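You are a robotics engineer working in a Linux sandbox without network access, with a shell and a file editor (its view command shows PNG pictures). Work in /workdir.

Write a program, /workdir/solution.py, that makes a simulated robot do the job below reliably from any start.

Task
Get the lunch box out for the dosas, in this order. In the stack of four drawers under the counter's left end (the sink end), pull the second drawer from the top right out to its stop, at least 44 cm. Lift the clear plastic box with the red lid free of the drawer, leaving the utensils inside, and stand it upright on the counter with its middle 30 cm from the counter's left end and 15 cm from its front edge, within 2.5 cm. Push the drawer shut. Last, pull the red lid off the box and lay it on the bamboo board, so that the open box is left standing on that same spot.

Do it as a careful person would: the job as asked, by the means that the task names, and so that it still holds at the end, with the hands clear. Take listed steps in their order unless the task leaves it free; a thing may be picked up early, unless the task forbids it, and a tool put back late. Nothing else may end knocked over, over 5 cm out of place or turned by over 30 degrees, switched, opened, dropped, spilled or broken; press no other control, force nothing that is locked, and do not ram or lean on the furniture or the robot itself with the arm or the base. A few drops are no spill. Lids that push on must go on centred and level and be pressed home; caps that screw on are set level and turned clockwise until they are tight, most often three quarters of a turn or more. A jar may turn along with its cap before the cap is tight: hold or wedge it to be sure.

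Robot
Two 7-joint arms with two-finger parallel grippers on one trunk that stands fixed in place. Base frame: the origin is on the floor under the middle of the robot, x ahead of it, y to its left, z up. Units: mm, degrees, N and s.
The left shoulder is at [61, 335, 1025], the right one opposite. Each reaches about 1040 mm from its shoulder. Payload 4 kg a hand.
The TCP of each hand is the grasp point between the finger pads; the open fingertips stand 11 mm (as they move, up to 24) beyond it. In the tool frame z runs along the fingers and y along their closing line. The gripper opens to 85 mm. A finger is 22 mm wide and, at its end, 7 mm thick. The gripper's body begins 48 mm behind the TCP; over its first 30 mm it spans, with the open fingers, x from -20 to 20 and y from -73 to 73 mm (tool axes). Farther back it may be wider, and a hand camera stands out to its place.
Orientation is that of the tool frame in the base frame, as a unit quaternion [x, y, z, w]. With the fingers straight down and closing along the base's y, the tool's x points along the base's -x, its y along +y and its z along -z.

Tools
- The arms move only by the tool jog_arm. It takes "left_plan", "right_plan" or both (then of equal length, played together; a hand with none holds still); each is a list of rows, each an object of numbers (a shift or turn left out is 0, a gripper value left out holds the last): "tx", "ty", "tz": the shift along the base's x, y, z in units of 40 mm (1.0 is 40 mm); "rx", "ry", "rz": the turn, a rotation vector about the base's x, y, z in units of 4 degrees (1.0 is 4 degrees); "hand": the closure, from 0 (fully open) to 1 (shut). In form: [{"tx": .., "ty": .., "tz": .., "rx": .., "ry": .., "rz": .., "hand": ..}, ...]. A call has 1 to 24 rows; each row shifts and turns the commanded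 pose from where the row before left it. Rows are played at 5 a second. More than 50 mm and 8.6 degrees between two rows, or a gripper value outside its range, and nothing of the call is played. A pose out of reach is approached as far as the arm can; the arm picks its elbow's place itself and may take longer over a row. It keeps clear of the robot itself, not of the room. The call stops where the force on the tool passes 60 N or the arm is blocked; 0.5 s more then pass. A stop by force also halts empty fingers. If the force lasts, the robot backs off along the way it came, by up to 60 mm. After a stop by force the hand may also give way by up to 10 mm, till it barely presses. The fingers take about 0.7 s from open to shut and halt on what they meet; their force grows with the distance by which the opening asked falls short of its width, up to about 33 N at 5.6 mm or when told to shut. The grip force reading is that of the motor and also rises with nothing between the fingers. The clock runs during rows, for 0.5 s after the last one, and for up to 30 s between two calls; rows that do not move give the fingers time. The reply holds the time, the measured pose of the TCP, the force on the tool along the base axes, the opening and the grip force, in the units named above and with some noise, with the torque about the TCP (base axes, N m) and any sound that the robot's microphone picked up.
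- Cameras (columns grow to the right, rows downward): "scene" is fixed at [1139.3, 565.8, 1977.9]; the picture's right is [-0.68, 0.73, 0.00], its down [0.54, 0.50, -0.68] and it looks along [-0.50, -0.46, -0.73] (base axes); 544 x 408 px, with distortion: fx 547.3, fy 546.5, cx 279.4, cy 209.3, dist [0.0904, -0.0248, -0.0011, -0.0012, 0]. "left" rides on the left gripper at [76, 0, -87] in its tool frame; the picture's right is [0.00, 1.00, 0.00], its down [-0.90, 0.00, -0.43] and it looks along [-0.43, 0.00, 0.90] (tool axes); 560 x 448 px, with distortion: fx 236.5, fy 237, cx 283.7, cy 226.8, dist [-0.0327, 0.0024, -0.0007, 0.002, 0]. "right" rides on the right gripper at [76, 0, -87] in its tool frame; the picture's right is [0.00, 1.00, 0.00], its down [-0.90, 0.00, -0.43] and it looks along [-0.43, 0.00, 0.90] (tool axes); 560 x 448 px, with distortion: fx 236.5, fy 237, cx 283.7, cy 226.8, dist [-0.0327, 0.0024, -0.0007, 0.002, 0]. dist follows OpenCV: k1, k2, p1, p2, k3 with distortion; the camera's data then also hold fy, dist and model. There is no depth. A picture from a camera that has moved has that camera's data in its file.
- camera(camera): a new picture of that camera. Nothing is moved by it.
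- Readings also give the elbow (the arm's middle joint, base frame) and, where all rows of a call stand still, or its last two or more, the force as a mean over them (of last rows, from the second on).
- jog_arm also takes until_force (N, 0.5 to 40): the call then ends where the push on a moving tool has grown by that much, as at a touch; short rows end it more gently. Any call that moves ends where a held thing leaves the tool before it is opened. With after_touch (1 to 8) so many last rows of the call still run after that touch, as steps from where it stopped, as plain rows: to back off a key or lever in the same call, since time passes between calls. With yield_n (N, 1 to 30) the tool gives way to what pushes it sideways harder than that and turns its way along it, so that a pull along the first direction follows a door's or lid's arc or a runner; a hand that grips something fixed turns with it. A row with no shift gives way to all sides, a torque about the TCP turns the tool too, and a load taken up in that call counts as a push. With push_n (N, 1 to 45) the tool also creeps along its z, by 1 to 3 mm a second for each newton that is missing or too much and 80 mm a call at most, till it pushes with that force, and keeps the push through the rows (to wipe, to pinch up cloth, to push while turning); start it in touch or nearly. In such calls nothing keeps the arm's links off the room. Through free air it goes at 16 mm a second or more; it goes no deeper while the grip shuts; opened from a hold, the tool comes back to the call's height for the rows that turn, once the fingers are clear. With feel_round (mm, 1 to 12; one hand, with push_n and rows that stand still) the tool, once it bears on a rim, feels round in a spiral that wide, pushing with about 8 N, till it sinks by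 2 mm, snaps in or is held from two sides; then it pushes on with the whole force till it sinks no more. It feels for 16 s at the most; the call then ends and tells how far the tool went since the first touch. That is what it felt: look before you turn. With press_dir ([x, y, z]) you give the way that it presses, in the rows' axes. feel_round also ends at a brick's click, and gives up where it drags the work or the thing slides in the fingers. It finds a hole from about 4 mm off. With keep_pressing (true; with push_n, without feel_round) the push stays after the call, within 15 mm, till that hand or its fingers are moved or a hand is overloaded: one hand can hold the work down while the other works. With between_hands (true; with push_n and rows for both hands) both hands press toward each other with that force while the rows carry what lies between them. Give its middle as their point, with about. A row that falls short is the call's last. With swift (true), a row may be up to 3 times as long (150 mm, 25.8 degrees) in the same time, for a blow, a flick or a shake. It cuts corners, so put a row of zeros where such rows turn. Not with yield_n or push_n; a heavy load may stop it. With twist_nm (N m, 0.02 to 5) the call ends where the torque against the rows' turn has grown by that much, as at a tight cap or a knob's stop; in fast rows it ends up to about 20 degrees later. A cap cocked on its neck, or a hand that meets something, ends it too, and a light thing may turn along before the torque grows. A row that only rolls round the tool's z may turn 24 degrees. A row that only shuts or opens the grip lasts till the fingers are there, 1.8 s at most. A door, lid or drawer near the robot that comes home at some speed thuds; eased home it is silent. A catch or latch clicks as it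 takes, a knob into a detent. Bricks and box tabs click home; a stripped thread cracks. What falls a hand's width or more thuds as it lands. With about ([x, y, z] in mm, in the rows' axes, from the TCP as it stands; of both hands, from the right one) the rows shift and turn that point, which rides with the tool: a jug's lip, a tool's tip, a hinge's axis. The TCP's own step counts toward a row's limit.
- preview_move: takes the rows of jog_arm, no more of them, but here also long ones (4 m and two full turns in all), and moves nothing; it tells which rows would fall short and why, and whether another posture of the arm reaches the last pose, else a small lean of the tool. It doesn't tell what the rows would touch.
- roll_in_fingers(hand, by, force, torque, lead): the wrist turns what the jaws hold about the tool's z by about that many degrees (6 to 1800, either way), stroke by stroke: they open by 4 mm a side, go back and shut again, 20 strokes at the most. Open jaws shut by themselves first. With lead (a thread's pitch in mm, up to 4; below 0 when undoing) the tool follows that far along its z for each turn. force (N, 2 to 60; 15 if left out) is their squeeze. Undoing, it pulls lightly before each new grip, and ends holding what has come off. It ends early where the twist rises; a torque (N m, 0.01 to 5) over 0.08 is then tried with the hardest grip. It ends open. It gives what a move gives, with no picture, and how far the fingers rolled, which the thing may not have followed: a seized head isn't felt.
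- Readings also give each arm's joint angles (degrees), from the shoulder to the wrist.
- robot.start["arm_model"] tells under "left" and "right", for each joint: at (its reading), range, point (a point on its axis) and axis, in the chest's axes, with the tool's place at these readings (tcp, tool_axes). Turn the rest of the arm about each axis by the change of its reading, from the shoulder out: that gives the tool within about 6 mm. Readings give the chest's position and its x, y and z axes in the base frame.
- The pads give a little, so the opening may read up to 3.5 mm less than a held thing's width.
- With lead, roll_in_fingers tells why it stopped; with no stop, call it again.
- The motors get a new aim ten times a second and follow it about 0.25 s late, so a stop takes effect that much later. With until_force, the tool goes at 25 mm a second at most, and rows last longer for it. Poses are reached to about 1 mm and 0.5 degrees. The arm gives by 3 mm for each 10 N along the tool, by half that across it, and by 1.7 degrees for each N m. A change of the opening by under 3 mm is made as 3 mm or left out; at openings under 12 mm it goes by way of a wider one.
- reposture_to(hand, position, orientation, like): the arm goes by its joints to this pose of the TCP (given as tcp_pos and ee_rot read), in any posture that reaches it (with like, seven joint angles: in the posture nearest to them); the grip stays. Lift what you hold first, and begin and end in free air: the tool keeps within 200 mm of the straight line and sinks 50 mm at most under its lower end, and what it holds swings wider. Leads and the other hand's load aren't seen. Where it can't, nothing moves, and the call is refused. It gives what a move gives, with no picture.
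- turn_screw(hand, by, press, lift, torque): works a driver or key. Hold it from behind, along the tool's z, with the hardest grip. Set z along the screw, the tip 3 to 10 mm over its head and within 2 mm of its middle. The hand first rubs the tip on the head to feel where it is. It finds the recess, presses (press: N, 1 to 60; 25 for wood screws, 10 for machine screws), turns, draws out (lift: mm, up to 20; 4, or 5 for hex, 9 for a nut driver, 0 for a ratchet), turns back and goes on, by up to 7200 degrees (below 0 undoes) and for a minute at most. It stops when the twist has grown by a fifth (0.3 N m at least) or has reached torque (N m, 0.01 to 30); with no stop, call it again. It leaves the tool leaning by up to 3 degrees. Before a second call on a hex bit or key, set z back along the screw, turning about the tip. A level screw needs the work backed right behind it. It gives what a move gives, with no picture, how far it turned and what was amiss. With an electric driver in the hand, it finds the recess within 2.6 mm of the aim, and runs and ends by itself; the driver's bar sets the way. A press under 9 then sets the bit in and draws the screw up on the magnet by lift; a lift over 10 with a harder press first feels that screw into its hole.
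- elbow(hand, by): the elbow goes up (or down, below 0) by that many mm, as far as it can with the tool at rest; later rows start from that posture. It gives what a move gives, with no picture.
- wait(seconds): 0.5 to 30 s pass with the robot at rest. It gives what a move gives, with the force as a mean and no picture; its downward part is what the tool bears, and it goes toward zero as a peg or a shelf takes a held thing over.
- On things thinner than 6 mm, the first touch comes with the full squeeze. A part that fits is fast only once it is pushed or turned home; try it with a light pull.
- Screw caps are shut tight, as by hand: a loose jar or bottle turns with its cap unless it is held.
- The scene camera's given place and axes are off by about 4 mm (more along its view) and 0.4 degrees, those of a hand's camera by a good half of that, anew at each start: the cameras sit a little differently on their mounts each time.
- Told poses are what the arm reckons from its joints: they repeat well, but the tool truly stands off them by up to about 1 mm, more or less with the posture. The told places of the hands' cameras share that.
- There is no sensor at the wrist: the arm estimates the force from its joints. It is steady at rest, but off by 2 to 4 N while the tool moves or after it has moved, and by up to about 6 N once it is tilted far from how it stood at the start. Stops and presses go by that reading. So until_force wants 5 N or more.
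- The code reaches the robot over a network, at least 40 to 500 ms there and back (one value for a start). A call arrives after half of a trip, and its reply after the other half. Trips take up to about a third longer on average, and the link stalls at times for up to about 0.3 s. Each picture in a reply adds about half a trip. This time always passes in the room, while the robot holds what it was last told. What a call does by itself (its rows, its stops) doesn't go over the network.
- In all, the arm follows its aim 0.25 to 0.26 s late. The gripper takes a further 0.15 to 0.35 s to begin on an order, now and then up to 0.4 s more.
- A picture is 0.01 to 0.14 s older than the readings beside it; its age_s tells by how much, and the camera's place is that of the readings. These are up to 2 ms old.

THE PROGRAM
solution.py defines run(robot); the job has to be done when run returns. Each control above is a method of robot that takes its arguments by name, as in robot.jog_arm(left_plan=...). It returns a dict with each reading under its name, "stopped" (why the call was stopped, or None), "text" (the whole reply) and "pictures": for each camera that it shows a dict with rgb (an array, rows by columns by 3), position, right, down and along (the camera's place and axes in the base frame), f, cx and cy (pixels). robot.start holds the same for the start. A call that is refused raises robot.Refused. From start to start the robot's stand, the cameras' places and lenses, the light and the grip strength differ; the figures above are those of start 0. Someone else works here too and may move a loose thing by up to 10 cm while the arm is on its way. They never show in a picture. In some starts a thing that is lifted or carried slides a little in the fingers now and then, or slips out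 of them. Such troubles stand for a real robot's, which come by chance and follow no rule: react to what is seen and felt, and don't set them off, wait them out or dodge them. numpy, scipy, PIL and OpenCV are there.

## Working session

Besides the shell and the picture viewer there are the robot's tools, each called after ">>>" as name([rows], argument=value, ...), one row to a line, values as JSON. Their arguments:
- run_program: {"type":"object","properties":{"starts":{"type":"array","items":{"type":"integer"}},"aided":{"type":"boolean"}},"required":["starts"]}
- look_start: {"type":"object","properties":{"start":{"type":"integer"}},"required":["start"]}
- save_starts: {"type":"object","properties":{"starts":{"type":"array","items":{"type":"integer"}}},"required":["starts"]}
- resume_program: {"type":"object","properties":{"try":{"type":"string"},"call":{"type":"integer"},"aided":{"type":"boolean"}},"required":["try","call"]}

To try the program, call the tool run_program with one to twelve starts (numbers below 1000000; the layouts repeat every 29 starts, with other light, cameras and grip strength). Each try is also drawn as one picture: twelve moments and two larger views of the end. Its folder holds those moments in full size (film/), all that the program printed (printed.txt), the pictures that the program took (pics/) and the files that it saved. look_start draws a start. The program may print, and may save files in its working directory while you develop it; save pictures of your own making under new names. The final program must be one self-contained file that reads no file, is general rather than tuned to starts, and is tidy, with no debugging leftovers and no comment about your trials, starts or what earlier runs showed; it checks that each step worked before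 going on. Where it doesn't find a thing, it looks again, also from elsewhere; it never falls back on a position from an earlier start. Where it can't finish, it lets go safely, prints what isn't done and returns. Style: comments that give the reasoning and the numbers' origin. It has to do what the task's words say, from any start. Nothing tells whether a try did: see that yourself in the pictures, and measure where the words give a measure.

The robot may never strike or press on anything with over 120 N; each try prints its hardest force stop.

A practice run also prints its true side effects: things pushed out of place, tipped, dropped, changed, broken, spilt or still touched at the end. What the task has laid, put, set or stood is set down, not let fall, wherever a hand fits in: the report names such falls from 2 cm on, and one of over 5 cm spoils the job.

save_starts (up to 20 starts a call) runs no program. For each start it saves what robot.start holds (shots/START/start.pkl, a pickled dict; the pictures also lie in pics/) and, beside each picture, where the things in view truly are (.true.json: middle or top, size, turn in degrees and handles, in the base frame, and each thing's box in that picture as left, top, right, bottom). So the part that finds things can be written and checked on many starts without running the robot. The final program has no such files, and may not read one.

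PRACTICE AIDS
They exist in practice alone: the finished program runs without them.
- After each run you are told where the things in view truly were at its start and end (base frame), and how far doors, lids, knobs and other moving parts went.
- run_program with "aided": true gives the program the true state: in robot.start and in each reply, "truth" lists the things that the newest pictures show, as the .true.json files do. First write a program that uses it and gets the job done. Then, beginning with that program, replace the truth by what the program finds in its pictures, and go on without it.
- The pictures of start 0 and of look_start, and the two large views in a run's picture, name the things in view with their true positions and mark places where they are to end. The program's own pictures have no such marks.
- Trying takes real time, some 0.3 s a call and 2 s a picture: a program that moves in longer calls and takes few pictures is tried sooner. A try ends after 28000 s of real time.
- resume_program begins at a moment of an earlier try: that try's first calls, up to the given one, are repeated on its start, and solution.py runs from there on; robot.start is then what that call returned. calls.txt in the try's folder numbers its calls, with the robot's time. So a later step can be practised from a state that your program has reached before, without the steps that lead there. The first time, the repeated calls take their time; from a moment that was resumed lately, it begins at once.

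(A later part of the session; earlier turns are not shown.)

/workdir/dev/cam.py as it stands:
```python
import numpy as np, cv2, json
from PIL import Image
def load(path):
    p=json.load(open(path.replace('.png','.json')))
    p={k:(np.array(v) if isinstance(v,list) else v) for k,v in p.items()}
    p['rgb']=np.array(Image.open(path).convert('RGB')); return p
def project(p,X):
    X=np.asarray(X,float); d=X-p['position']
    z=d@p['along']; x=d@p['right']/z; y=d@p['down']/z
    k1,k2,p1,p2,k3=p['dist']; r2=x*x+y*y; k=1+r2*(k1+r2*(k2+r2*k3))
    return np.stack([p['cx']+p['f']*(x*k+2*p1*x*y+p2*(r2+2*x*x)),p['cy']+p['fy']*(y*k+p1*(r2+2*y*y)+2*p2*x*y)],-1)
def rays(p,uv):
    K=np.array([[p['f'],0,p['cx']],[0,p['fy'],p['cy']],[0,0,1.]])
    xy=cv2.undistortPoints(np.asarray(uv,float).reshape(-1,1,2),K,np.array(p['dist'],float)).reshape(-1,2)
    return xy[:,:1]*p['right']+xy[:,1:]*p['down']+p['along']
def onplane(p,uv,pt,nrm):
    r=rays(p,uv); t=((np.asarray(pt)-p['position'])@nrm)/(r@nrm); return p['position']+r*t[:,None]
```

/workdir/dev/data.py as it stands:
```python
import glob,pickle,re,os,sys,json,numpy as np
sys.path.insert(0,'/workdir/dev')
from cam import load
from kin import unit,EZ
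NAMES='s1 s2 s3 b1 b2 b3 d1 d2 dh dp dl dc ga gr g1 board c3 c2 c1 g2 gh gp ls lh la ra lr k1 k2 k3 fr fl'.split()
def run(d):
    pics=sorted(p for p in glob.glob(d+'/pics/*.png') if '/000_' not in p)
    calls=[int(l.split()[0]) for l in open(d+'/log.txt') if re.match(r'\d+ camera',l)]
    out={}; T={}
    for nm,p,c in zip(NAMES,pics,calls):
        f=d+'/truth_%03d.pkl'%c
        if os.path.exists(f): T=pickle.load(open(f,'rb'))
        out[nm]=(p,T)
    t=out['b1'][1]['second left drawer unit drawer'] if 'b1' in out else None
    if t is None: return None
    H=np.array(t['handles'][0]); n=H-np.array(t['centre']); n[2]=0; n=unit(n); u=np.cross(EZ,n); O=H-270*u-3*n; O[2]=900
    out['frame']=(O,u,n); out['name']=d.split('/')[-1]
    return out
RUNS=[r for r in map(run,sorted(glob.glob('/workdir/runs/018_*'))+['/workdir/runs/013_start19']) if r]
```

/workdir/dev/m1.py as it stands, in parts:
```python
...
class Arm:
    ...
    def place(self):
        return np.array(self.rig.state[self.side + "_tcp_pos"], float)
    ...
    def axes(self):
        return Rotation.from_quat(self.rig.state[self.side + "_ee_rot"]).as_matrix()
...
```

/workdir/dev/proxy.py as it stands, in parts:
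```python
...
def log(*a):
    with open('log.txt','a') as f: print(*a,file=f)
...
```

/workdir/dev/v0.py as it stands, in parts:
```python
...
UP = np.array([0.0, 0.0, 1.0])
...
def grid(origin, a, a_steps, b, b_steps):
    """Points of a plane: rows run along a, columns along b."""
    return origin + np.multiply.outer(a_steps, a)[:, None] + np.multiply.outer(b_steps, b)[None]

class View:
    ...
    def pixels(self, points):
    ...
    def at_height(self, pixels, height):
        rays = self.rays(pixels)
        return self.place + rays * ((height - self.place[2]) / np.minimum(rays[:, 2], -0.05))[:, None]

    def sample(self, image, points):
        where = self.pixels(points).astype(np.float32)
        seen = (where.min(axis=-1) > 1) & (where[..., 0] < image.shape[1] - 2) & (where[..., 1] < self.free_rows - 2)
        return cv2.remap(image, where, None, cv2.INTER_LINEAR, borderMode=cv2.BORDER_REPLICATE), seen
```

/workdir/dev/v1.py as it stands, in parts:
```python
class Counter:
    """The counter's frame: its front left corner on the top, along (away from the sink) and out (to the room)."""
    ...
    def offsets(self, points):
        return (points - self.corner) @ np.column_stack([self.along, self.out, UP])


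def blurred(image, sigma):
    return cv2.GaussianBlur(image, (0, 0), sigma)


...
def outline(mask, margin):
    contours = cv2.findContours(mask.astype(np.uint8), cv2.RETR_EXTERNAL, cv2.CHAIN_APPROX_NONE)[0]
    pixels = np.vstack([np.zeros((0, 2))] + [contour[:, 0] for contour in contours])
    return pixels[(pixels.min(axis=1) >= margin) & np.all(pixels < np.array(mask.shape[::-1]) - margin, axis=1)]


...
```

View /tmp/a.png

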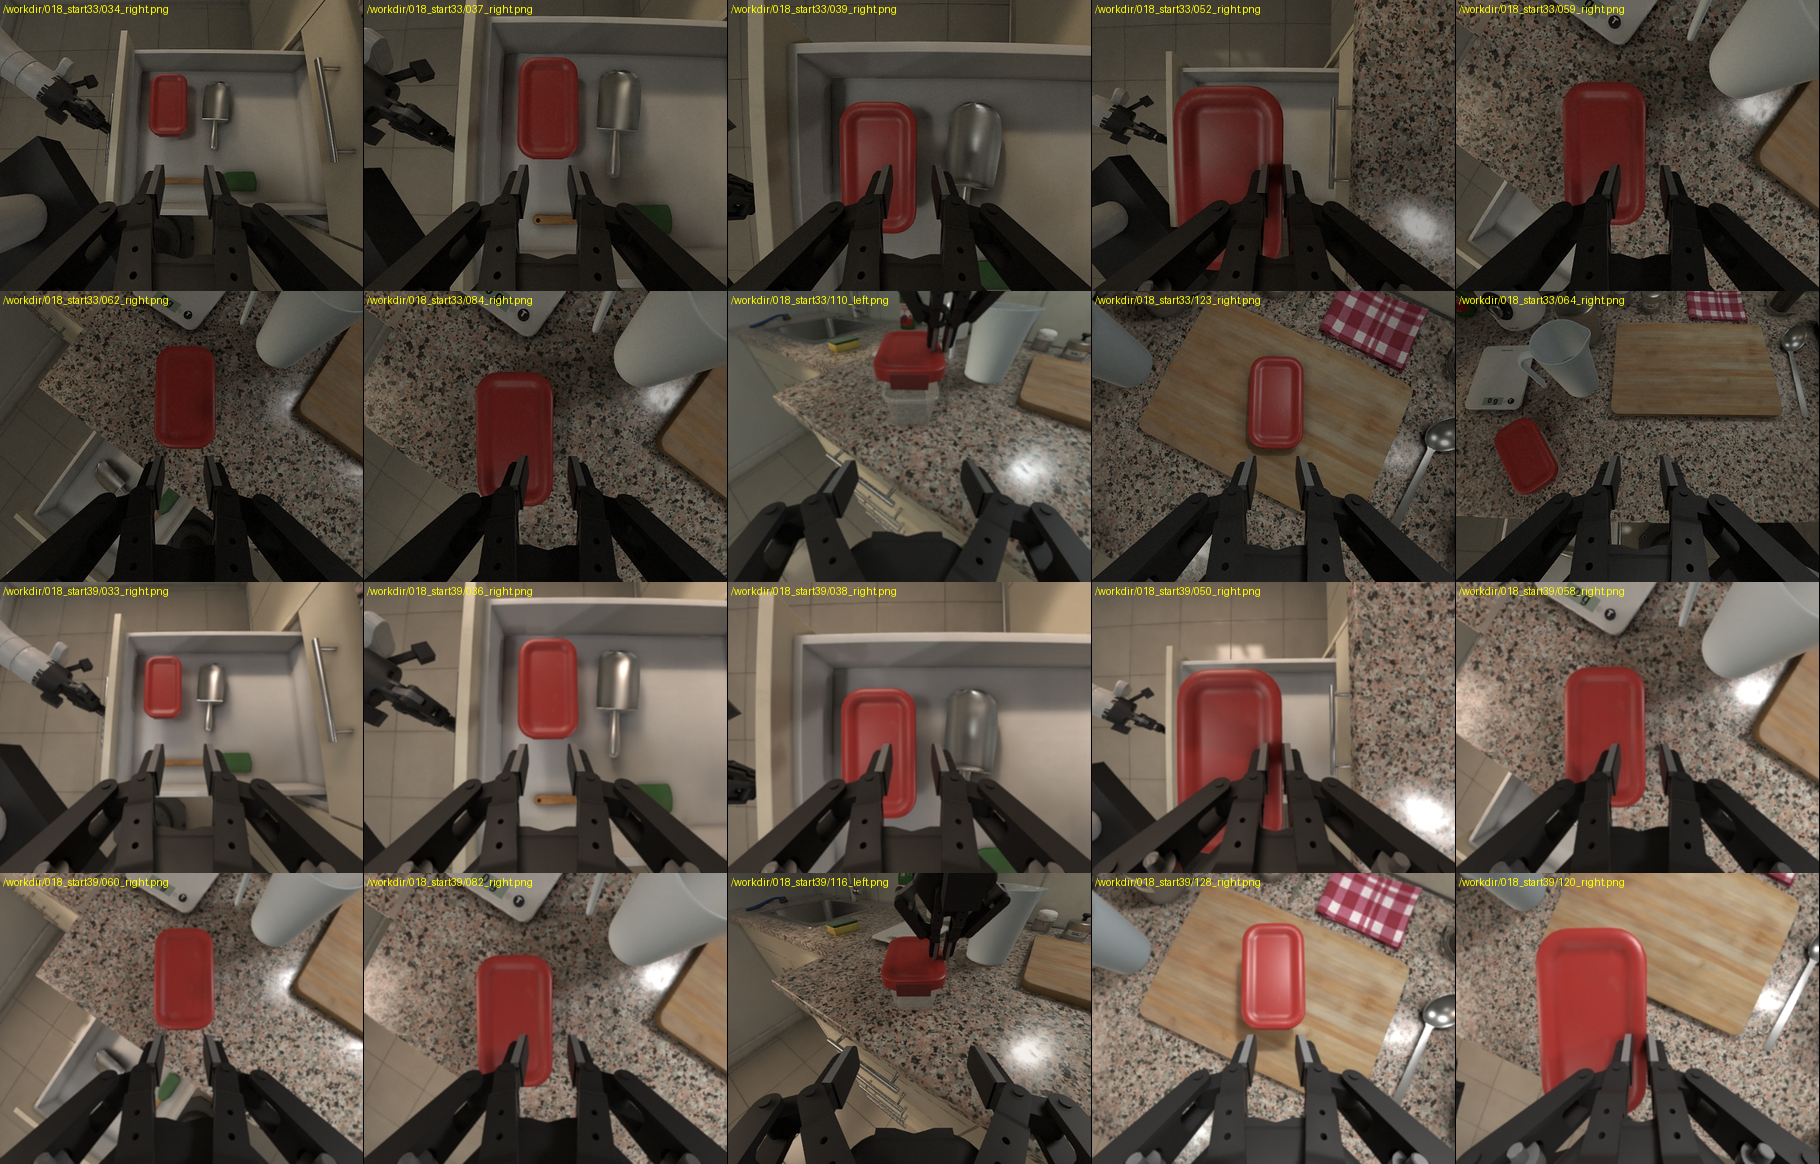

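```bash
cd /workdir; cat > dev/v3.py <<'EOF'

# level, half length, half width, corner radius
LID_LAYERS = np.array([[3.0, 82.0, 46.0, 25.0], [-12.0, 83.0, 47.0, 26.0], [-22.0, 84.0, 24.0, 3.0]])


class Lid:
    def __init__(self, middle, heading):
        self.middle, self.heading = middle, heading


def lid_gaps(view, rays, pose, layers):
    heading = np.array([np.cos(pose[3]), np.sin(pose[3])])
    reach = (pose[2] + layers[:, :1] - view.place[2]) / np.minimum(rays[:, 2], -0.05)
    flat = view.place[:2] + reach[..., None] * rays[:, :2] - pose[:2]
    beyond = np.abs(flat @ np.column_stack([heading, [-heading[1], heading[0]]])) - (layers[:, 1:3] - layers[:, 3:])[:, None]
    return (np.linalg.norm(np.maximum(beyond, 0), axis=2) + np.minimum(beyond.max(axis=2), 0) - layers[:, 3:]).min(axis=0)


def red_outlines(view):
    red, green, blue = np.moveaxis(cv2.resize(blurred(view.rgb[:view.free_rows], 0.7), None, fx=2, fy=2), 2, 0)
    mask = np.minimum(red - green, red - 2 * green + blue) > 0.33 * (red + 10)
    labels = ndimage.label(ndimage.binary_fill_holes(mask))[0]
    sizes = np.bincount(labels.ravel())
    return [outline(labels == label, 3) / 2 - 0.25 for label in np.flatnonzero(sizes > 1200) if label]


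def fit_lid(view, pixels, height, doubt, layers):
    rays = view.rays(pixels)
    middle, size, angle = cv2.minAreaRect(view.at_height(pixels, height)[:, :2].astype(np.float32))
    fits = []
    for turn in (0, 90):
        errors = lambda pose: np.append(lid_gaps(view, rays, pose, layers), (pose[2] - height) / doubt)
        fits.append(least_squares(errors, [*middle, height, np.radians(angle + turn)], loss="soft_l1", x_scale=[1, 1, 1, 0.01]))
    best = min(fits, key=lambda fit: fit.cost)
    return best.x, np.percentile(np.abs(best.fun), 80)
EOF
cat > dev/t3.py <<'EOF'
import sys,time; sys.path.insert(0,'/workdir/dev')
from data import RUNS; from cam import load
exec(open('dev/v0.py').read()+open('dev/v1.py').read()+open('dev/v2.py').read()+open('dev/v3.py').read())
np.set_printoptions(linewidth=200,suppress=True,precision=1)
D=[]
for ri,r in enumerate(RUNS[:11]):
    for k in 'd1 d2 dh g1 g2 gh board fr'.split():
        if k not in r or (k=='fr' and '51' in r['name']): continue
        v=View(load(r[k][0]),250 if k!='board' else 448); T=r[k][1]['lid']; c=np.array(T['centre'])+4*UP
        px=v.pixels(c); os_=red_outlines(v)
        o=min(os_,key=lambda o:np.linalg.norm(o.mean(0)-px))
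        D.append((ri,k,v,v.rays(o[::6]),np.r_[c,np.radians(T['yaw'])]))
# joint calibration: shared layers, camera shift per run
def res(p):
    L=np.array([[p[0],p[1],p[2],p[3]],[p[4],p[5],p[6],p[7]],[p[8],p[9],p[10],3.]])
    out=[]
    for ri,k,v,rays,pose in D:
        sh=v.axes@p[11+3*ri:14+3*ri]; q=pose.copy(); q[:3]-=sh
        out.append(lid_gaps(v,rays,q,L))
    return np.concatenate(out+[p[11:]*.3, p[11:].reshape(-1,3).mean(0)*30])
p0=np.r_[LID_LAYERS[:2].ravel(),LID_LAYERS[2,:3],np.zeros(33)]
f=least_squares(res,p0,loss='soft_l1',max_nfev=25)
print(f.x[:11]); print(f.x[11:].reshape(-1,3).T); print(np.percentile(abs(f.fun),[50,80,95]))
EOF
time python3 dev/t3.py
```

```text
[ -0.5  84.2  48.4  28.8 -21.6  81.5  45.2  27.8  -5.5  85.1  25.8]
[[-0.6 -1.5  2.8  1.   0.5  3.9 -0.3 -0.3 -3.2  3.2  2.1]
 [-0.8  3.9  1.   1.1 -0.6  2.6  1.4  0.9  0.3  4.  -2. ]
 [-0.2  5.  -6.4 -2.7  3.5 -2.6  4.3 -0.1 -1.7  2.1 -1.8]]
[0.5 1.  2.7]
real	0m12.436s
user	0m13.704s
sys	0m0.942s
```

```bash
cd /workdir; cat > dev/t3b.py <<'EOF'
exec(open('dev/t3.py').read().split('# joint')[0])
def lay(p): return np.array([[2,p[0],p[1],p[2]],[-12,p[3],p[4],p[5]],[-22,p[6],24,3.]])
def res(p):
    L=lay(p); out=[]
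    for ri,k,v,rays,pose in D:
        sh=v.axes@p[7+3*ri:10+3*ri]; q=pose.copy(); q[:3]-=sh
        out.append(lid_gaps(v,rays,q,L))
    return np.concatenate(out+[p[7:]*.3, p[7:].reshape(-1,3).mean(0)*30])
f=least_squares(res,np.r_[83,47,27,84,48,28,84,np.zeros(33)],loss='soft_l1',max_nfev=25)
print(f.x[:7],np.percentile(abs(f.fun),[50,80,95])); L=lay(f.x)
E={}
for ri,k,v,rays,pose in D:
    o=min(red_outlines(v),key=lambda o:np.linalg.norm(o.mean(0)-v.pixels(pose[:3])))
    for doubt in (30,0.3):
        x,q=fit_lid(v,o[::4],pose[2]+(15 if doubt>1 else 0),doubt,L)
        d=np.array([np.cos(pose[3]),np.sin(pose[3]),0]); d*=np.sign(d@v.axes@[0,-1,0.5]); e=x[:3]-pose[:3]
        E.setdefault((k,doubt),[]).append([e@d,e@np.cross(d,UP),e[2],(np.degrees(x[3]-pose[3])+90)%180-90,q])
for k,e in E.items(): print(k,np.mean(e,0),np.std(e,0),np.abs(e).max(0))
EOF
time python3 dev/t3b.py
```

```text
[84.7 48.5 29.6 82.9 47.5 27.5 80.8] [0.5 1.  2.7]
('d1', 30) [-13.2  10.1  30.5   5.9   1. ] [ 48.4  36.1 111.8  17.4   0.4] [166.3 124.  383.9  61.    1.6]
('d1', 0.3) [ 1.4 -1.3 -3.8  0.4  1.1] [2.  2.3 3.1 0.4 0.2] [5.  4.5 9.6 1.1 1.5]
('d2', 30) [ 1.1 -0.7 -3.1  0.1  0.6] [1.8 2.2 3.3 0.4 0.1] [4.2 4.4 9.2 0.8 0.9]
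('d2', 0.3) [ 1.1 -0.7 -2.9  0.1  0.6] [1.9 2.2 3.1 0.4 0.1] [4.2 4.4 8.9 0.8 0.9]
('dh', 30) [ 25.1  -1.4 -15.5  26.1   3.1] [34.5 25.3 84.1 38.3  4.4] [ 94.   68.6 192.7  89.8  13. ]
('dh', 0.3) [ 10.7  -5.4 -20.9  -0.    6.6] [23.5 11.7 44.1 37.4  8.2] [ 60.8  31.8 121.   88.2  21.7]
('g1', 30) [ 0.8 -0.6 -2.3 -0.3  0.7] [1.6 2.  3.3 0.3 0.1] [3.4 3.8 8.8 0.7 0.8]
('g1', 0.3) [ 0.8 -0.6 -2.2 -0.3  0.7] [1.6 2.  3.2 0.3 0.1] [3.5 3.8 8.5 0.7 0.8]
('g2', 30) [ 0.9 -0.8 -2.4 -0.2  0.7] [1.6 2.2 3.5 0.3 0.1] [3.3 4.1 8.5 0.7 0.9]
('g2', 0.3) [ 0.9 -0.8 -2.3 -0.2  0.7] [1.7 2.2 3.4 0.3 0.1] [3.4 4.1 8.3 0.7 0.9]
('gh', 30) [ 0.4 -0.7 -2.6 -0.3  0.5] [1.9 2.1 3.5 0.4 0.1] [3.8 4.1 9.1 1.  0.7]
('gh', 0.3) [ 0.3 -0.6 -2.4 -0.3  0.5] [2.  2.  3.1 0.4 0.1] [4.1 4.  8.5 1.1 0.6]
('board', 30) [-12.6  26.   27.7  -8.    0.5] [43.4 80.5 95.3 25.6  0.2] [149.8 280.3 328.8  89.    0.7]
('board', 0.3) [ 0.9  0.8 -2.1  0.1  0.6] [2.  2.  3.  0.3 0.1] [5.1 4.4 7.8 0.7 0.8]
('fr', 30) [ 0.9 -1.4 -2.3 -0.2  0.4] [2.  1.6 3.9 0.3 0. ] [4.  3.3 9.2 0.5 0.4]
('fr', 0.3) [ 0.9 -1.4 -2.2 -0.2  0.4] [2.  1.6 3.7 0.3 0. ] [3.9 3.3 8.9 0.5 0.4]
real	0m15.302s
user	0m16.833s
sys	0m0.662s
```

```bash
cd /workdir; cat > /tmp/d.py <<'EOF'
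import sys,time; sys.path.insert(0,'/workdir/dev')
from data import RUNS; from cam import load
exec(open('dev/v0.py').read()+open('dev/v1.py').read())
from PIL import Image
ims=[]
for r in RUNS:
  O,u,n=r['frame']; C=Counter(O,n)
  for k in ('board',):
    view=View(load(r[k][0]),255)
    im,seen=view.sample(view.rgb,grid(O+18*UP,n,np.arange(-750,0,4.),u,np.arange(0,1300,4.)))
    L=np.log(blurred(im,2)+6); y=L[...,0]-L[...,2]; g=L[...,1]-L[...,2]
    ref=np.median(g[seen]); ref2=np.median(y[seen])
    b=C.offsets(np.array(r[k][1][[x for x in r[k][1] if 'board' in x][0]]['centre'])); i,j=int((b[1]+750)/4),int(b[0]/4)
    print(r['name'],b.round(0),np.percentile(g[i-30:i+30,j-50:j+50]-ref,[1,50]).round(2),np.percentile(y[i-30:i+30,j-50:j+50]-ref2,[1,50]).round(2),round(ref,2),round(ref2,2))
    f=128+(g-ref)*400; f[~seen]=0
    ims.append(np.clip(f,0,255))
M=np.vstack([np.hstack(ims[i:i+4]) for i in range(0,12,4)])
Image.fromarray(M.astype(np.uint8)).save('/tmp/a.png')
EOF
python3 /tmp/d.py
```

```text
018_start33 [ 713. -428.    9.] [0.08 0.14] [0.09 0.23] 0.14 0.23
018_start36 [ 714. -427.    9.] [0.08 0.14] [0.1  0.23] 0.05 0.09Traceback (most recent call last):
  File "/tmp/d.py", line 13, in <module>
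    b=C.offsets(np.array(r[k][1][[x for x in r[k][1] if 'board' in x][0]]['centre'])); i,j=int((b[1]+750)/4),int(b[0]/4)
                                 ~~~~~~~~~~~~~~~~~~~~~~~~~~~~~~~~~~~~^^^
IndexError: list index out of range
```

View /tmp/a.png

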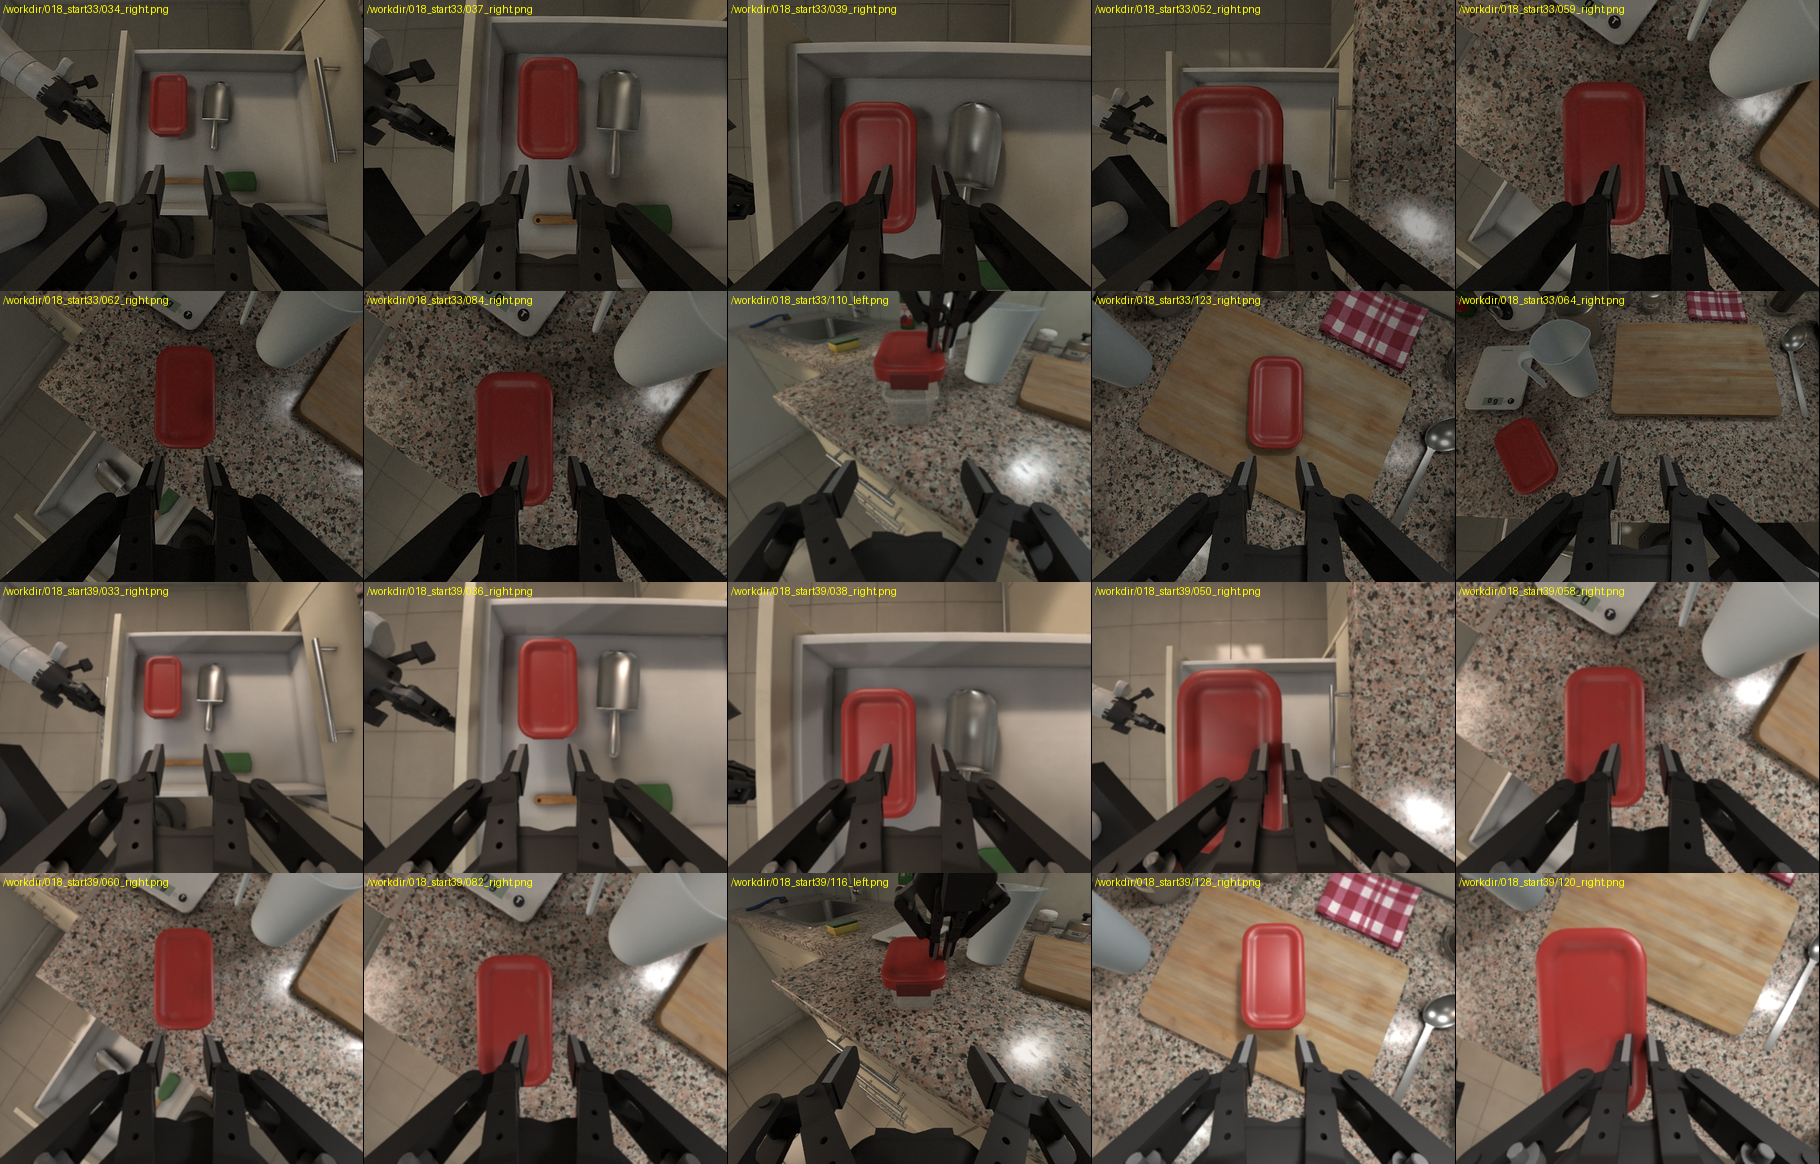

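```bash
cd /workdir; cat > /tmp/d.py <<'EOF'
import sys,time; sys.path.insert(0,'/workdir/dev')
from data import RUNS; from cam import load
exec(open('dev/v0.py').read()+open('dev/v1.py').read())
from PIL import Image
ims=[]
for r in RUNS:
  O,u,n=r['frame']; C=Counter(O,n)
  for k in ('board',):
    view=View(load(r[k][0]),255)
    im,seen=view.sample(view.rgb,grid(O+18*UP,n,np.arange(-750,0,4.),u,np.arange(0,1300,4.)))
    L=np.log(blurred(im,2)+6); y=L[...,0]-L[...,2]; g=L[...,1]-L[...,2]
    ref=np.percentile(g[seen],30); ref2=np.percentile(y[seen],30)
    i,j=int((-430+750)/4),int(714/4)
    print(r['name'],np.percentile(g[i-30:i+30,j-50:j+50]-ref,[1,50]).round(2),np.percentile(y[i-30:i+30,j-50:j+50]-ref2,[1,50]).round(2),round(ref,2),round(ref2,2))
    f=128+(g-ref)*400; f[~seen]=0
    ims.append(np.clip(f,0,255))
M=np.vstack([np.hstack(ims[i:i+4]) for i in range(0,12,4)])
Image.fromarray(M.astype(np.uint8)).save('/tmp/a.png')
EOF
python3 /tmp/d.py
```

```text
018_start33 [0.1  0.16] [0.13 0.27] 0.12 0.19
018_start36 [0.09 0.16] [0.13 0.26] 0.03 0.06
018_start38 [0.12 0.17] [0.15 0.28] 0.03 0.04
018_start39 [0.09 0.16] [0.12 0.25] 0.09 0.17
018_start42 [0.09 0.16] [0.12 0.25] 0.08 0.12
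018_start44 [0.09 0.16] [0.12 0.26] 0.06 0.09
018_start46 [0.1  0.16] [0.13 0.27] 0.06 0.09
018_start49 [0.09 0.15] [0.12 0.24] 0.05 0.1
018_start51 [0.1  0.16] [0.13 0.25] 0.06 0.12
018_start54 [0.1  0.17] [0.13 0.26] 0.07 0.13
018_start55 [0.11 0.16] [0.14 0.27] 0.13 0.22
013_start19 [0.1  0.17] [0.13 0.26] 0.03 0.02
```

View /tmp/a.png

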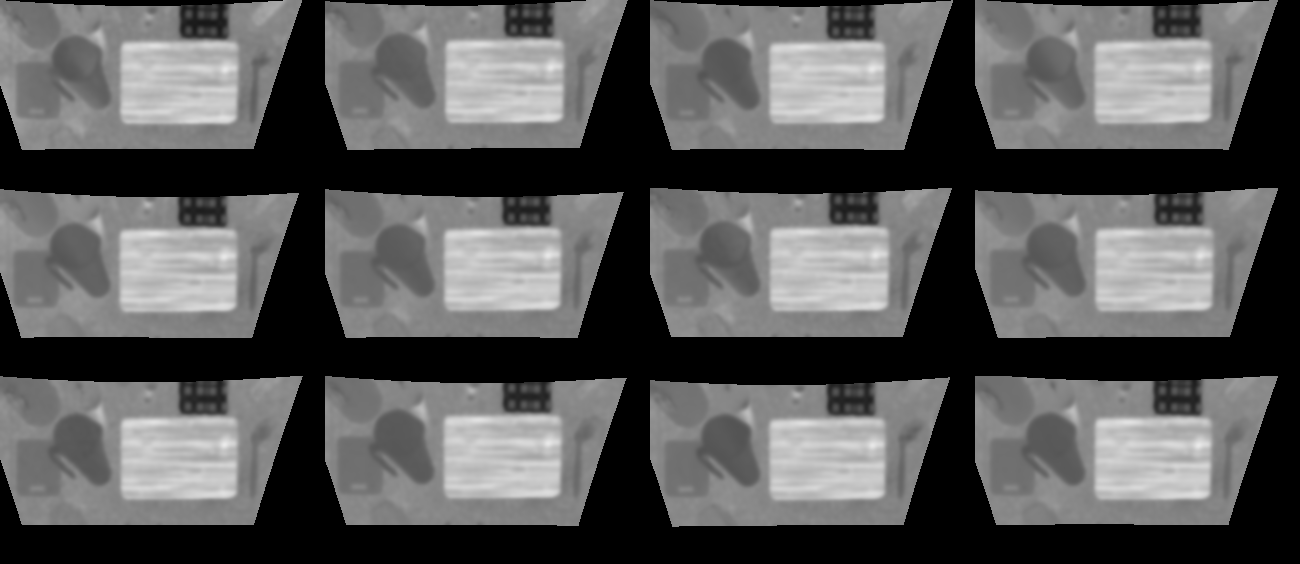

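```bash
cd /workdir
sed -n '/^def run/,/dev only/p' solution.py | head -60; cut -c1-200 runs/022_start39/log.txt | tail -32; cat dev/kin.py
```

```text
def run(robot):
    rig = Rig(robot); left, right = rig.left, rig.right
    rig.command('wait',seconds=0.5)
    c, d = lid_truth(right, np.array([1.,0,0]))
    right.open_to(34); right.move(right.place+12*UP)
    for back in (35,40,45,50):
        p,R=pinch_pose(c,d,LEAN,back)
        hit=right.feel(p+12*UP,R); log('back',back,hit,(right.place-p).round(1))
        if hit: break
        right.feel(p-10*UP,R,step=2); e=right.place-p; log('   touch',e.round(1))
        if e[2]>2 or back==BACK: break
        right.move(p+12*UP)
    robot.camera(camera='scene'); left.look()
    right.move(right.place+1.6*UP); right.open_to(0)
    rig.command('wait',seconds=1); F0=right.force
    left.play([{}] * 8, push_n=20, press_dir=[0, 0, -1], keep_pressing=True)
    F=[]
    for k in range(12):
        r = right.play([{'tz': 2 / 40}] + [{}] * 3)
        F.append(round(float(-right.force[2]),1))
        if 'pop' in r['text'] or right.width < 5 or r['stopped']: break
    print('F',back,F0,F,'pop' in r['text'],right.width)
    right.look(); left.look()


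# ---- dev only ----
def run(robot):
    global DEV
    DEV=Proxy(robot)
    _run(DEV)
back 40 False [ 1.  -0.2 12.4]
9 t145 feel:71 R [762.7, -104.8, 989.3] F [1.5, 1.4, 3.5] w 33.5 q [16, 50, -19, 46, 31, 68, -45] {'until_force': 5.0}
      ! ["stopped in row 10 (right hand): the force on the tool changed by as much as was asked; the commanded pose now lies on the row's line, as far along as the tool got"]
   touch [-0.3 -0.1  0.4]
10 t146  R [762.4, -104.6, 999.6] F [1.6, 1.6, 1.4] w 33.5 q [16, 50, -19, 44, 31, 69, -44] 
11 t147 feel:71 R [759.0, -103.3, 1001.9] F [1.4, 1.1, 2.2] w 33.5 q [17, 50, -19, 44, 31, 70, -44] {'until_force': 5.0}
back 45 False [ 0.9  0.4 13. ]
12 t150 feel:71 R [758.6, -103.8, 989.4] F [1.6, 1.0, 2.2] w 33.5 q [17, 49, -19, 48, 31, 67, -46] {'until_force': 5.0}
      ! ["stopped in row 11 (right hand): the force on the tool changed by as much as was asked; the commanded pose now lies on the row's line, as far along as the tool got"]
   touch [ 0.5 -0.1  0.5]
13 t151  R [757.5, -102.7, 999.6] F [0.8, 1.8, 1.4] w 33.5 q [17, 49, -19, 46, 31, 68, -45] 
14 t152 feel:71 R [753.2, -103.9, 1002.1] F [1.1, 1.0, 1.6] w 33.5 q [17, 49, -19, 47, 31, 69, -45] {'until_force': 5.0}
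back 50 False [ 0.  -1.1 13.2]
15 t154 feel:71 R [753.4, -103.2, 989.4] F [0.2, 1.4, 2.6] w 33.5 q [17, 49, -18, 48, 31, 67, -46] {'until_force': 5.0}
      ! ["stopped in row 10 (right hand): the force on the tool changed by as much as was asked; the commanded pose now lies on the row's line, as far along as the tool got"]
   touch [ 0.2 -0.4  0.5]
16 camera scene  [('food box', [810.0, -70.0, 930.0], 169.0, 0, None), ('lid', [810.0, -70.0, 959.0], 169.0, 0, None)]
17 camera left look:79 [('food box', [810.0, -70.0, 930.0], 169.0, 0, None), ('lid', [810.0, -70.0, 959.0], 169.0, 0, None)]
18 t156  R [753.3, -102.8, 990.0] F [0.5, 1.5, 1.7] w 33.5 q [17, 49, -18, 48, 31, 67, -46] 
19 t157 open_to:73 R [753.4, -103.0, 990.4] F [0.3, 1.1, 2.0] w 12.0 q [17, 49, -18, 48, 31, 67, -46] 
20 t159  L [760.8, -60.2, 922.3] F [-1.6, -0.1, -2.1] w 77.5 q [53, 55, 24, 87, -44, -25, 12] 
20 t159  R [753.4, -102.9, 990.4] F [1.4, 1.8, 1.8] w 12.0 q [17, 49, -18, 48, 31, 67, -46] 
21 t161  L [761.9, -60.4, 922.1] F [-8.5, 3.2, 19.9] w 77.5 q [53, 55, 24, 88, -43, -27, 11] {'push_n': 20}
22 t162  R [754.0, -103.0, 990.7] F [4.8, 0.8, -0.6] w 12.0 q [17, 49, -18, 48, 31, 67, -46] 
23 t164  R [754.2, -103.1, 990.7] F [6.5, 1.6, -3.4] w 12.0 q [17, 49, -18, 48, 31, 67, -46] 
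24 t165  R [754.3, -103.1, 990.8] F [6.1, 1.5, -4.4] w 12.0 q [17, 49, -18, 47, 31, 68, -46] 
25 t167  R [754.3, -103.0, 991.1] F [5.4, 0.8, -5.3] w 12.0 q [17, 50, -18, 47, 31, 68, -46] 
26 t168  R [754.4, -103.2, 991.5] F [7.2, 1.8, -8.0] w 12.0 q [17, 50, -18, 47, 31, 68, -46] 
27 t170  R [753.8, -102.9, 1002.6] F [2.1, 2.2, 1.4] w 12.0 q [17, 49, -18, 46, 31, 69, -45] 
      ! ['heard: pop']
28 camera right look:79 [('food box', [812.0, -71.0, 930.0], 169.0, 0, None), ('lid', [811.0, -70.0, 974.0], 169.0, 3, None)]
29 camera left look:79 [('food box', [812.0, -71.0, 930.0], 169.0, 0, None), ('lid', [811.0, -70.0, 974.0], 169.0, 3, None)]
import numpy as np,pickle,json
from scipy.spatial.transform import Rotation as Rot
from scipy.optimize import least_squares
EZ=np.array([0,0,1.])
def unit(v):
    v=np.asarray(v,float); return v/np.linalg.norm(v)
def frame(z,x):
    z=unit(z); x=unit(np.asarray(x,float)-np.dot(x,z)*z); return np.c_[x,np.cross(z,x),z]
M=pickle.load(open('/workdir/shots/0/start.pkl','rb'))['arm_model']
def fk(h,q):
    m=M[h]; R=np.eye(3); t=np.array([0,0,1024.8]); pts=[]
    for a,p,q0,qi in zip(m['axis'],m['point'],m['at'],q):
        p=np.array(p); pts.append(R@p+t)
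        r=Rot.from_rotvec(unit(a)*np.radians(qi-q0)).as_matrix()
        t=t+R@(p-r@p); R=R@r
    return R@np.array(m['tcp'])+t, R@np.array(m['tool_axes']).T, np.array(pts)
def ik(h,p,R,like,w=0.02):
    rg=np.array(M[h]['range']); like=np.clip(like,rg[:,0]+1.1,rg[:,1]-1.1)
    def f(q):
        a,b,_=fk(h,q); return np.r_[a-p,300*Rot.from_matrix(b@R.T).as_rotvec(),w*(q-like)]
    s=least_squares(f,like,bounds=(rg[:,0]+1,rg[:,1]-1)); return s.x,np.linalg.norm(s.fun[:6])
def cf(s):
    for c in ['left','right','scene']:
        for t in json.load(open(f'/workdir/shots/{s}/pics/000_{c}.true.json'))['things']:
            if t['name'].startswith('second'):
                H=np.array(t['handles'][0]); n=H-np.array(t['centre']); n[2]=0; n=unit(n); u=np.cross(EZ,n)
                O=H-270*u-3*n; O[2]=0; return O,u,n
```

```bash
cd /workdir; grep -v camera runs/018_start33/log.txt | cut -c1-190 | sed -n '1,95p' | awk '{ $3=""; print }' | cut -c1-150
```

```text
1 t3  [420.0, 479.3, 1150.7] F [-0.8, 0.4, -0.8] w 85.3 q [-69, 40, -101, 74, 41, 109, 161]
2 t4  [357.2, -119.8, 1200.4] F [2.4, -0.8, 1.1] w 85.3 q [19, 9, -20, 69, 3, 102, 142]
3 t10  R [650.1, -199.7, 1170.2] F [2.3, 4.1, 1.2] w 85.3 q [-36, 31, -61, 70, 5, 59, 36]
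5 t13  [621.6, -9.1, 1109.7] F [2.0, 2.1, 1.7] w 85.3 q [-10, 31, -51, 78, 13, 43, 16]
7 t16  [691.1, 114.4, 1080.5] F [0.8, 3.4, 2.1] w 85.3 q [13, 45, -40, 54, 21, 49, 9]
9 t19  [456.9, 56.4, 1129.7] F [0.1, 4.1, 2.2] w 85.3 q [-2, 12, -51, 96, 8, 37, 2]
10 t29  L [408.1, 285.0, 900.1] F [-0.7, 3.2, -2.3] w 85.3 q [-85, 59, -73, 143, 11, -1, -26]
11 t31  [452.3, 264.7, 800.3] F [1.6, 4.0, -2.6] w 85.3 q [-68, 73, -54, 139, 16, -17, -18]
13 t34  [476.4, 245.0, 679.6] F [-0.3, 4.2, -2.9] w 85.3 q [-72, 103, -46, 126, 34, -17, -7]
15 t36  L [476.4, 244.8, 680.2] F [0.2, 4.7, -1.4] w 34.0 q [-72, 103, -47, 126, 34, -17, -7]
16 t38  [622.3, 209.2, 704.7] F [-0.4, 5.2, -3.2] w 34.0 q [-45, 88, -58, 89, 10, 25, -18]
18 t40  [634.6, 170.9, 674.2] F [-1.2, 3.7, -1.5] w 34.0 q [-40, 92, -57, 86, 10, 22, -17]
19 t42  L [638.9, 142.5, 658.2] F [-0.3, 5.3, -2.7] w 34.0 q [-37, 94, -56, 85, 10, 19, -17] {'until_force': 6}
20 t44  L [639.3, 142.4, 658.4] F [-0.7, 4.8, -2.1] w 11.6 q [-37, 94, -56, 85, 10, 19, -18]
21 t49  [316.6, 395.0, 658.6] F [3.8, 5.5, -2.3] w 11.6 q [-92, 88, -43, 114, 21, 34, 7] {'yield_n': 8}
22 t53  L [274.0, 428.4, 658.5] F [1.0, 4.2, -2.9] w 11.6 q [-99, 86, -41, 112, 22, 41, 12] {'until_force': 14}
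! ["stopped  row 14 (left hand): the force on the tool changed by as much as was asked; the commanded pose now lies on the row's line, as far along as
travel 463.93971753744654 
23 t54  [274.1, 428.3, 658.5] F [-2.2, 6.7, -0.3] w 11.6 q [-99, 86, -41, 112, 22, 41, 12]
24 t56  R [456.9, 57.3, 1129.7] F [1.9, 3.2, 2.7] w 33.6 q [-2, 12, -51, 95, 8, 37, 2]
25 t57  [350.0, 179.6, 1049.9] F [3.4, 1.5, 3.3] w 33.6 q [39, 20, -34, 96, 36, 37, -39]
26 t59  [360.2, 194.8, 940.5] F [2.0, 2.1, 1.2] w 33.6 q [50, 29, -20, 103, 50, 22, -56]
28 t62  [378.0, 284.3, 811.0] F [1.1, 4.4, 1.0] w 33.6 q [56, 51, -17, 85, 54, 24, -58]
lean 22 
30 t64  R [479.9, 345.1, 764.6] F [0.7, 3.7, 0.2] w 33.6 q [49, 72, -32, 44, 42, 50, -25]
32 t67  R [480.0, 345.9, 720.0] F [0.9, 1.3, 1.5] w 33.6 q [50, 76, -30, 44, 43, 46, -26]
33 t70  R [480.4, 346.4, 705.9] F [1.5, 1.0, 3.2] w 33.6 q [50, 77, -30, 44, 43, 45, -26] {'until_force': 5.0}
! ["stopped  row 11 (right hand): the force on the tool changed by as much as was asked; the commanded pose now lies on the row's line, as far along a
touch error  0.7 0.8 -0. ]
34 t71  R [479.6, 346.2, 706.8] F [0.9, 0.9, 1.8] w 33.6 q [50, 77, -30, 44, 43, 45, -26]
35 t73  R [479.7, 346.3, 707.2] F [1.5, 1.7, 2.3] w 12.0 q [50, 77, -30, 43, 42, 46, -26]
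37 t75  [479.2, 346.0, 747.1] F [2.1, 1.9, 2.3] w 12.0 q [50, 74, -30, 43, 41, 49, -25]
39 t78  [479.8, 346.9, 836.7] F [1.9, 1.2, -2.1] w 12.0 q [50, 68, -32, 40, 38, 58, -22]
40 t81  [529.0, 192.9, 1025.6] F [2.4, 3.1, -0.3] w 12.0 q [31, 45, -40, 55, 32, 66, -12]
42 t85  [744.3, -21.5, 1019.0] F [2.4, 3.3, 0.2] w 12.0 q [23, 54, -22, 32, 31, 78, -38]
44 t89  R [746.5, -22.0, 990.6] F [1.7, 2.1, 1.0] w 12.0 q [22, 54, -22, 37, 31, 73, -40] {'until_force': 5.0}
! ["stopped  row 13 (right hand): the force on the tool changed by as much as was asked; the commanded pose now lies on the row's line, as far along a
set error  1.1 -0. 1.7]
45 t90  R [745.7, -21.6, 990.7] F [2.0, 1.5, 0.1] w 34.0 q [23, 55, -22, 36, 32, 74, -40]
46 t92  [726.2, -20.6, 1035.2] F [2.7, 2.4, 0.4] w 34.0 q [24, 51, -22, 35, 31, 78, -39]
48 t94  [635.5, 25.4, 1094.0] F [2.9, 1.2, 2.8] w 34.0 q [32, 36, -19, 56, 35, 70, -54]
goal error  1.1 -0. 0. ]
50 t97  [545.8, -152.8, 1179.1] F [3.8, 0.2, 2.7] w 33.6 q [36, 18, -9, 73, 43, 84, -85]
52 t102  [614.8, 160.9, 658.3] F [-2.0, 5.9, -2.5] w 11.6 q [-40, 92, -54, 89, 4, 18, -11] {'yield_n': 8}
53 t106  L [638.9, 142.2, 658.4] F [-2.8, 3.1, -2.3] w 11.6 q [-36, 92, -54, 85, 3, 19, -12] {'until_force': 12}
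! ['heard:  "stopped in row 15 (left hand): the force on the tool changed by as much as was asked; the commanded pose now lies on the row's line, as f
shut error 
54 t108  L [640.3, 142.8, 658.6] F [-0.9, 4.0, -3.3] w 34.4 q [-36, 92, -54, 85, 3, 19, -12]
55 t110  [618.1, 213.4, 709.3] F [0.3, 4.9, -2.1] w 34.4 q [-45, 86, -55, 90, 3, 25, -12]
57 t112  [476.4, 244.3, 679.5] F [-1.2, 3.6, -0.8] w 34.4 q [-75, 106, -49, 126, 20, -15, 9]
59 t115  [453.1, 264.1, 799.9] F [-0.5, 3.6, -2.3] w 34.4 q [-70, 75, -58, 139, 2, -16, -4]
drawer -0.0 
61 t118  [452.4, 377.4, 1050.0] F [0.5, 3.4, -1.5] w 34.4 q [-100, 45, -88, 116, -10, 41, -18]
62 t120  L [452.8, 377.2, 1049.6] F [0.3, 2.3, -2.5] w 85.3 q [-100, 46, -88, 116, -10, 41, -18]
63 t129  L [487.5, 35.1, 1073.0] F [-0.4, 1.6, 0.2] w 85.3 q [89, 17, 32, 126, -82, -44, 41]
64 t132  [635.3, 26.3, 1093.9] F [4.0, 1.8, 1.0] w 34.0 q [32, 36, -18, 56, 35, 70, -54]
lean 22 
66 t135  R [721.1, -20.6, 1048.8] F [3.3, 1.3, 0.2] w 34.0 q [25, 50, -20, 34, 28, 80, -38]
68 t137  R [721.6, -20.5, 1002.7] F [2.6, 1.9, 2.3] w 33.6 q [23, 51, -21, 42, 30, 73, -42]
69 t140  R [722.0, -21.0, 989.5] F [1.7, 1.7, 1.5] w 33.6 q [23, 50, -20, 46, 31, 69, -44] {'until_force': 5.0}
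! ["stopped  row 11 (right hand): the force on the tool changed by as much as was asked; the commanded pose now lies on the row's line, as far along a
touch error  0.8 -0.3 0.6]
70 t141  R [721.7, -21.1, 990.0] F [1.7, 1.9, 0.0] w 34.0 q [23, 50, -20, 46, 31, 69, -44]
71 t143  R [720.7, -20.9, 991.2] F [1.4, 1.9, 2.5] w 12.0 q [23, 50, -20, 46, 31, 69, -44]
73 t146  [597.3, 28.2, 947.6] F [-2.4, 3.0, -1.4] w 85.3 q [68, 40, 27, 120, -51, -40, 6]
75 t148  [636.7, 27.1, 924.3] F [-0.1, 3.5, -0.6] w 85.3 q [63, 46, 26, 115, -47, -39, 3]
76 t150  L [657.3, 25.2, 921.7] F [-1.0, 3.2, -0.8] w 85.3 q [61, 47, 26, 112, -46, -38, 4] {'until_force': 6}
77 t153  L [696.9, 23.8, 921.4] F [-1.5, 1.8, -0.6] w 85.3 q [57, 49, 26, 106, -43, -34, 4] {'until_force': 6}
hold error  0.2 -0.2]
78 t155  L [696.6, 23.9, 921.8] F [-3.7, 2.9, -0.7] w 77.6 q [57, 49, 26, 106, -43, -34, 4]
80 t158  [697.4, 23.9, 921.2] F [-11.5, 7.7, 20.4] w 77.6 q [56, 49, 25, 106, -42, -37, 2] {'push_n': 20}
81 t159  [722.5, -21.4, 1008.9] F [2.1, 1.9, 0.9] w 12.0 q [23, 50, -20, 42, 30, 72, -42]
! ['heard: 
82 t161  [721.8, -21.7, 1030.5] F [2.2, 1.4, 0.5] w 12.0 q [24, 50, -20, 38, 30, 76, -40]
85 t164  [699.1, 21.9, 920.9] F [-1.7, 2.8, 4.9] w 77.1 q [56, 49, 26, 106, -42, -35, 3] {'push_n': 5}
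86 t166  L [699.0, 21.8, 920.9] F [-1.9, 2.8, -0.8] w 85.3 q [56, 49, 26, 106, -42, -35, 3]
87 t170  [636.8, 25.6, 920.3] F [0.4, 3.7, -0.1] w 85.3 q [62, 46, 25, 115, -46, -40, 2]
88 t171  [536.8, 31.5, 979.4] F [-1.0, 3.2, -0.2] w 85.3 q [76, 33, 28, 127, -59, -42, 12]
90 t176  [539.1, -209.7, 1025.8] F [1.8, 1.4, 1.0] w 12.0 q [4, 15, -21, 98, 22, 51, -42]
92 t178  [506.3, -362.9, 1126.8] F [3.0, 1.5, 0.3] w 12.0 q [-15, 3, -14, 93, 6, 62, -13]
94 t182  [679.1, -514.1, 997.0] F [3.5, 2.3, 1.4] w 12.0 q [-24, 34, -12, 74, 7, 51, 0]
96 t186  R [679.8, -514.2, 967.8] F [1.7, 0.8, 1.9] w 12.0 q [-24, 35, -12, 77, 8, 46, -1] {'until_force': 5.0}
! ["stopped  row 13 (right hand): the force on the tool changed by as much as was asked; the commanded pose now lies on the row's line, as far along a
lay error  1.1 0.3 -0.1]
97 t188  R [679.8, -514.2, 967.8] F [2.0, 0.7, 1.8] w 34.0 q [-24, 35, -12, 77, 8, 46, -1]
98 t189  [679.0, -513.9, 1017.8] F [3.2, 1.3, 0.8] w 34.0 q [-24, 33, -12, 71, 7, 54, 0]
99 t191  [603.4, -454.2, 1098.2] F [1.2, 0.7, 1.9] w 33.6 q [-24, 14, -14, 89, 5, 48, -3]
101 t193  [546.0, 31.0, 1113.5] F [-1.9, 2.4, -2.2] w 85.3 q [83, 16, 35, 117, -85, -36, 53]
```

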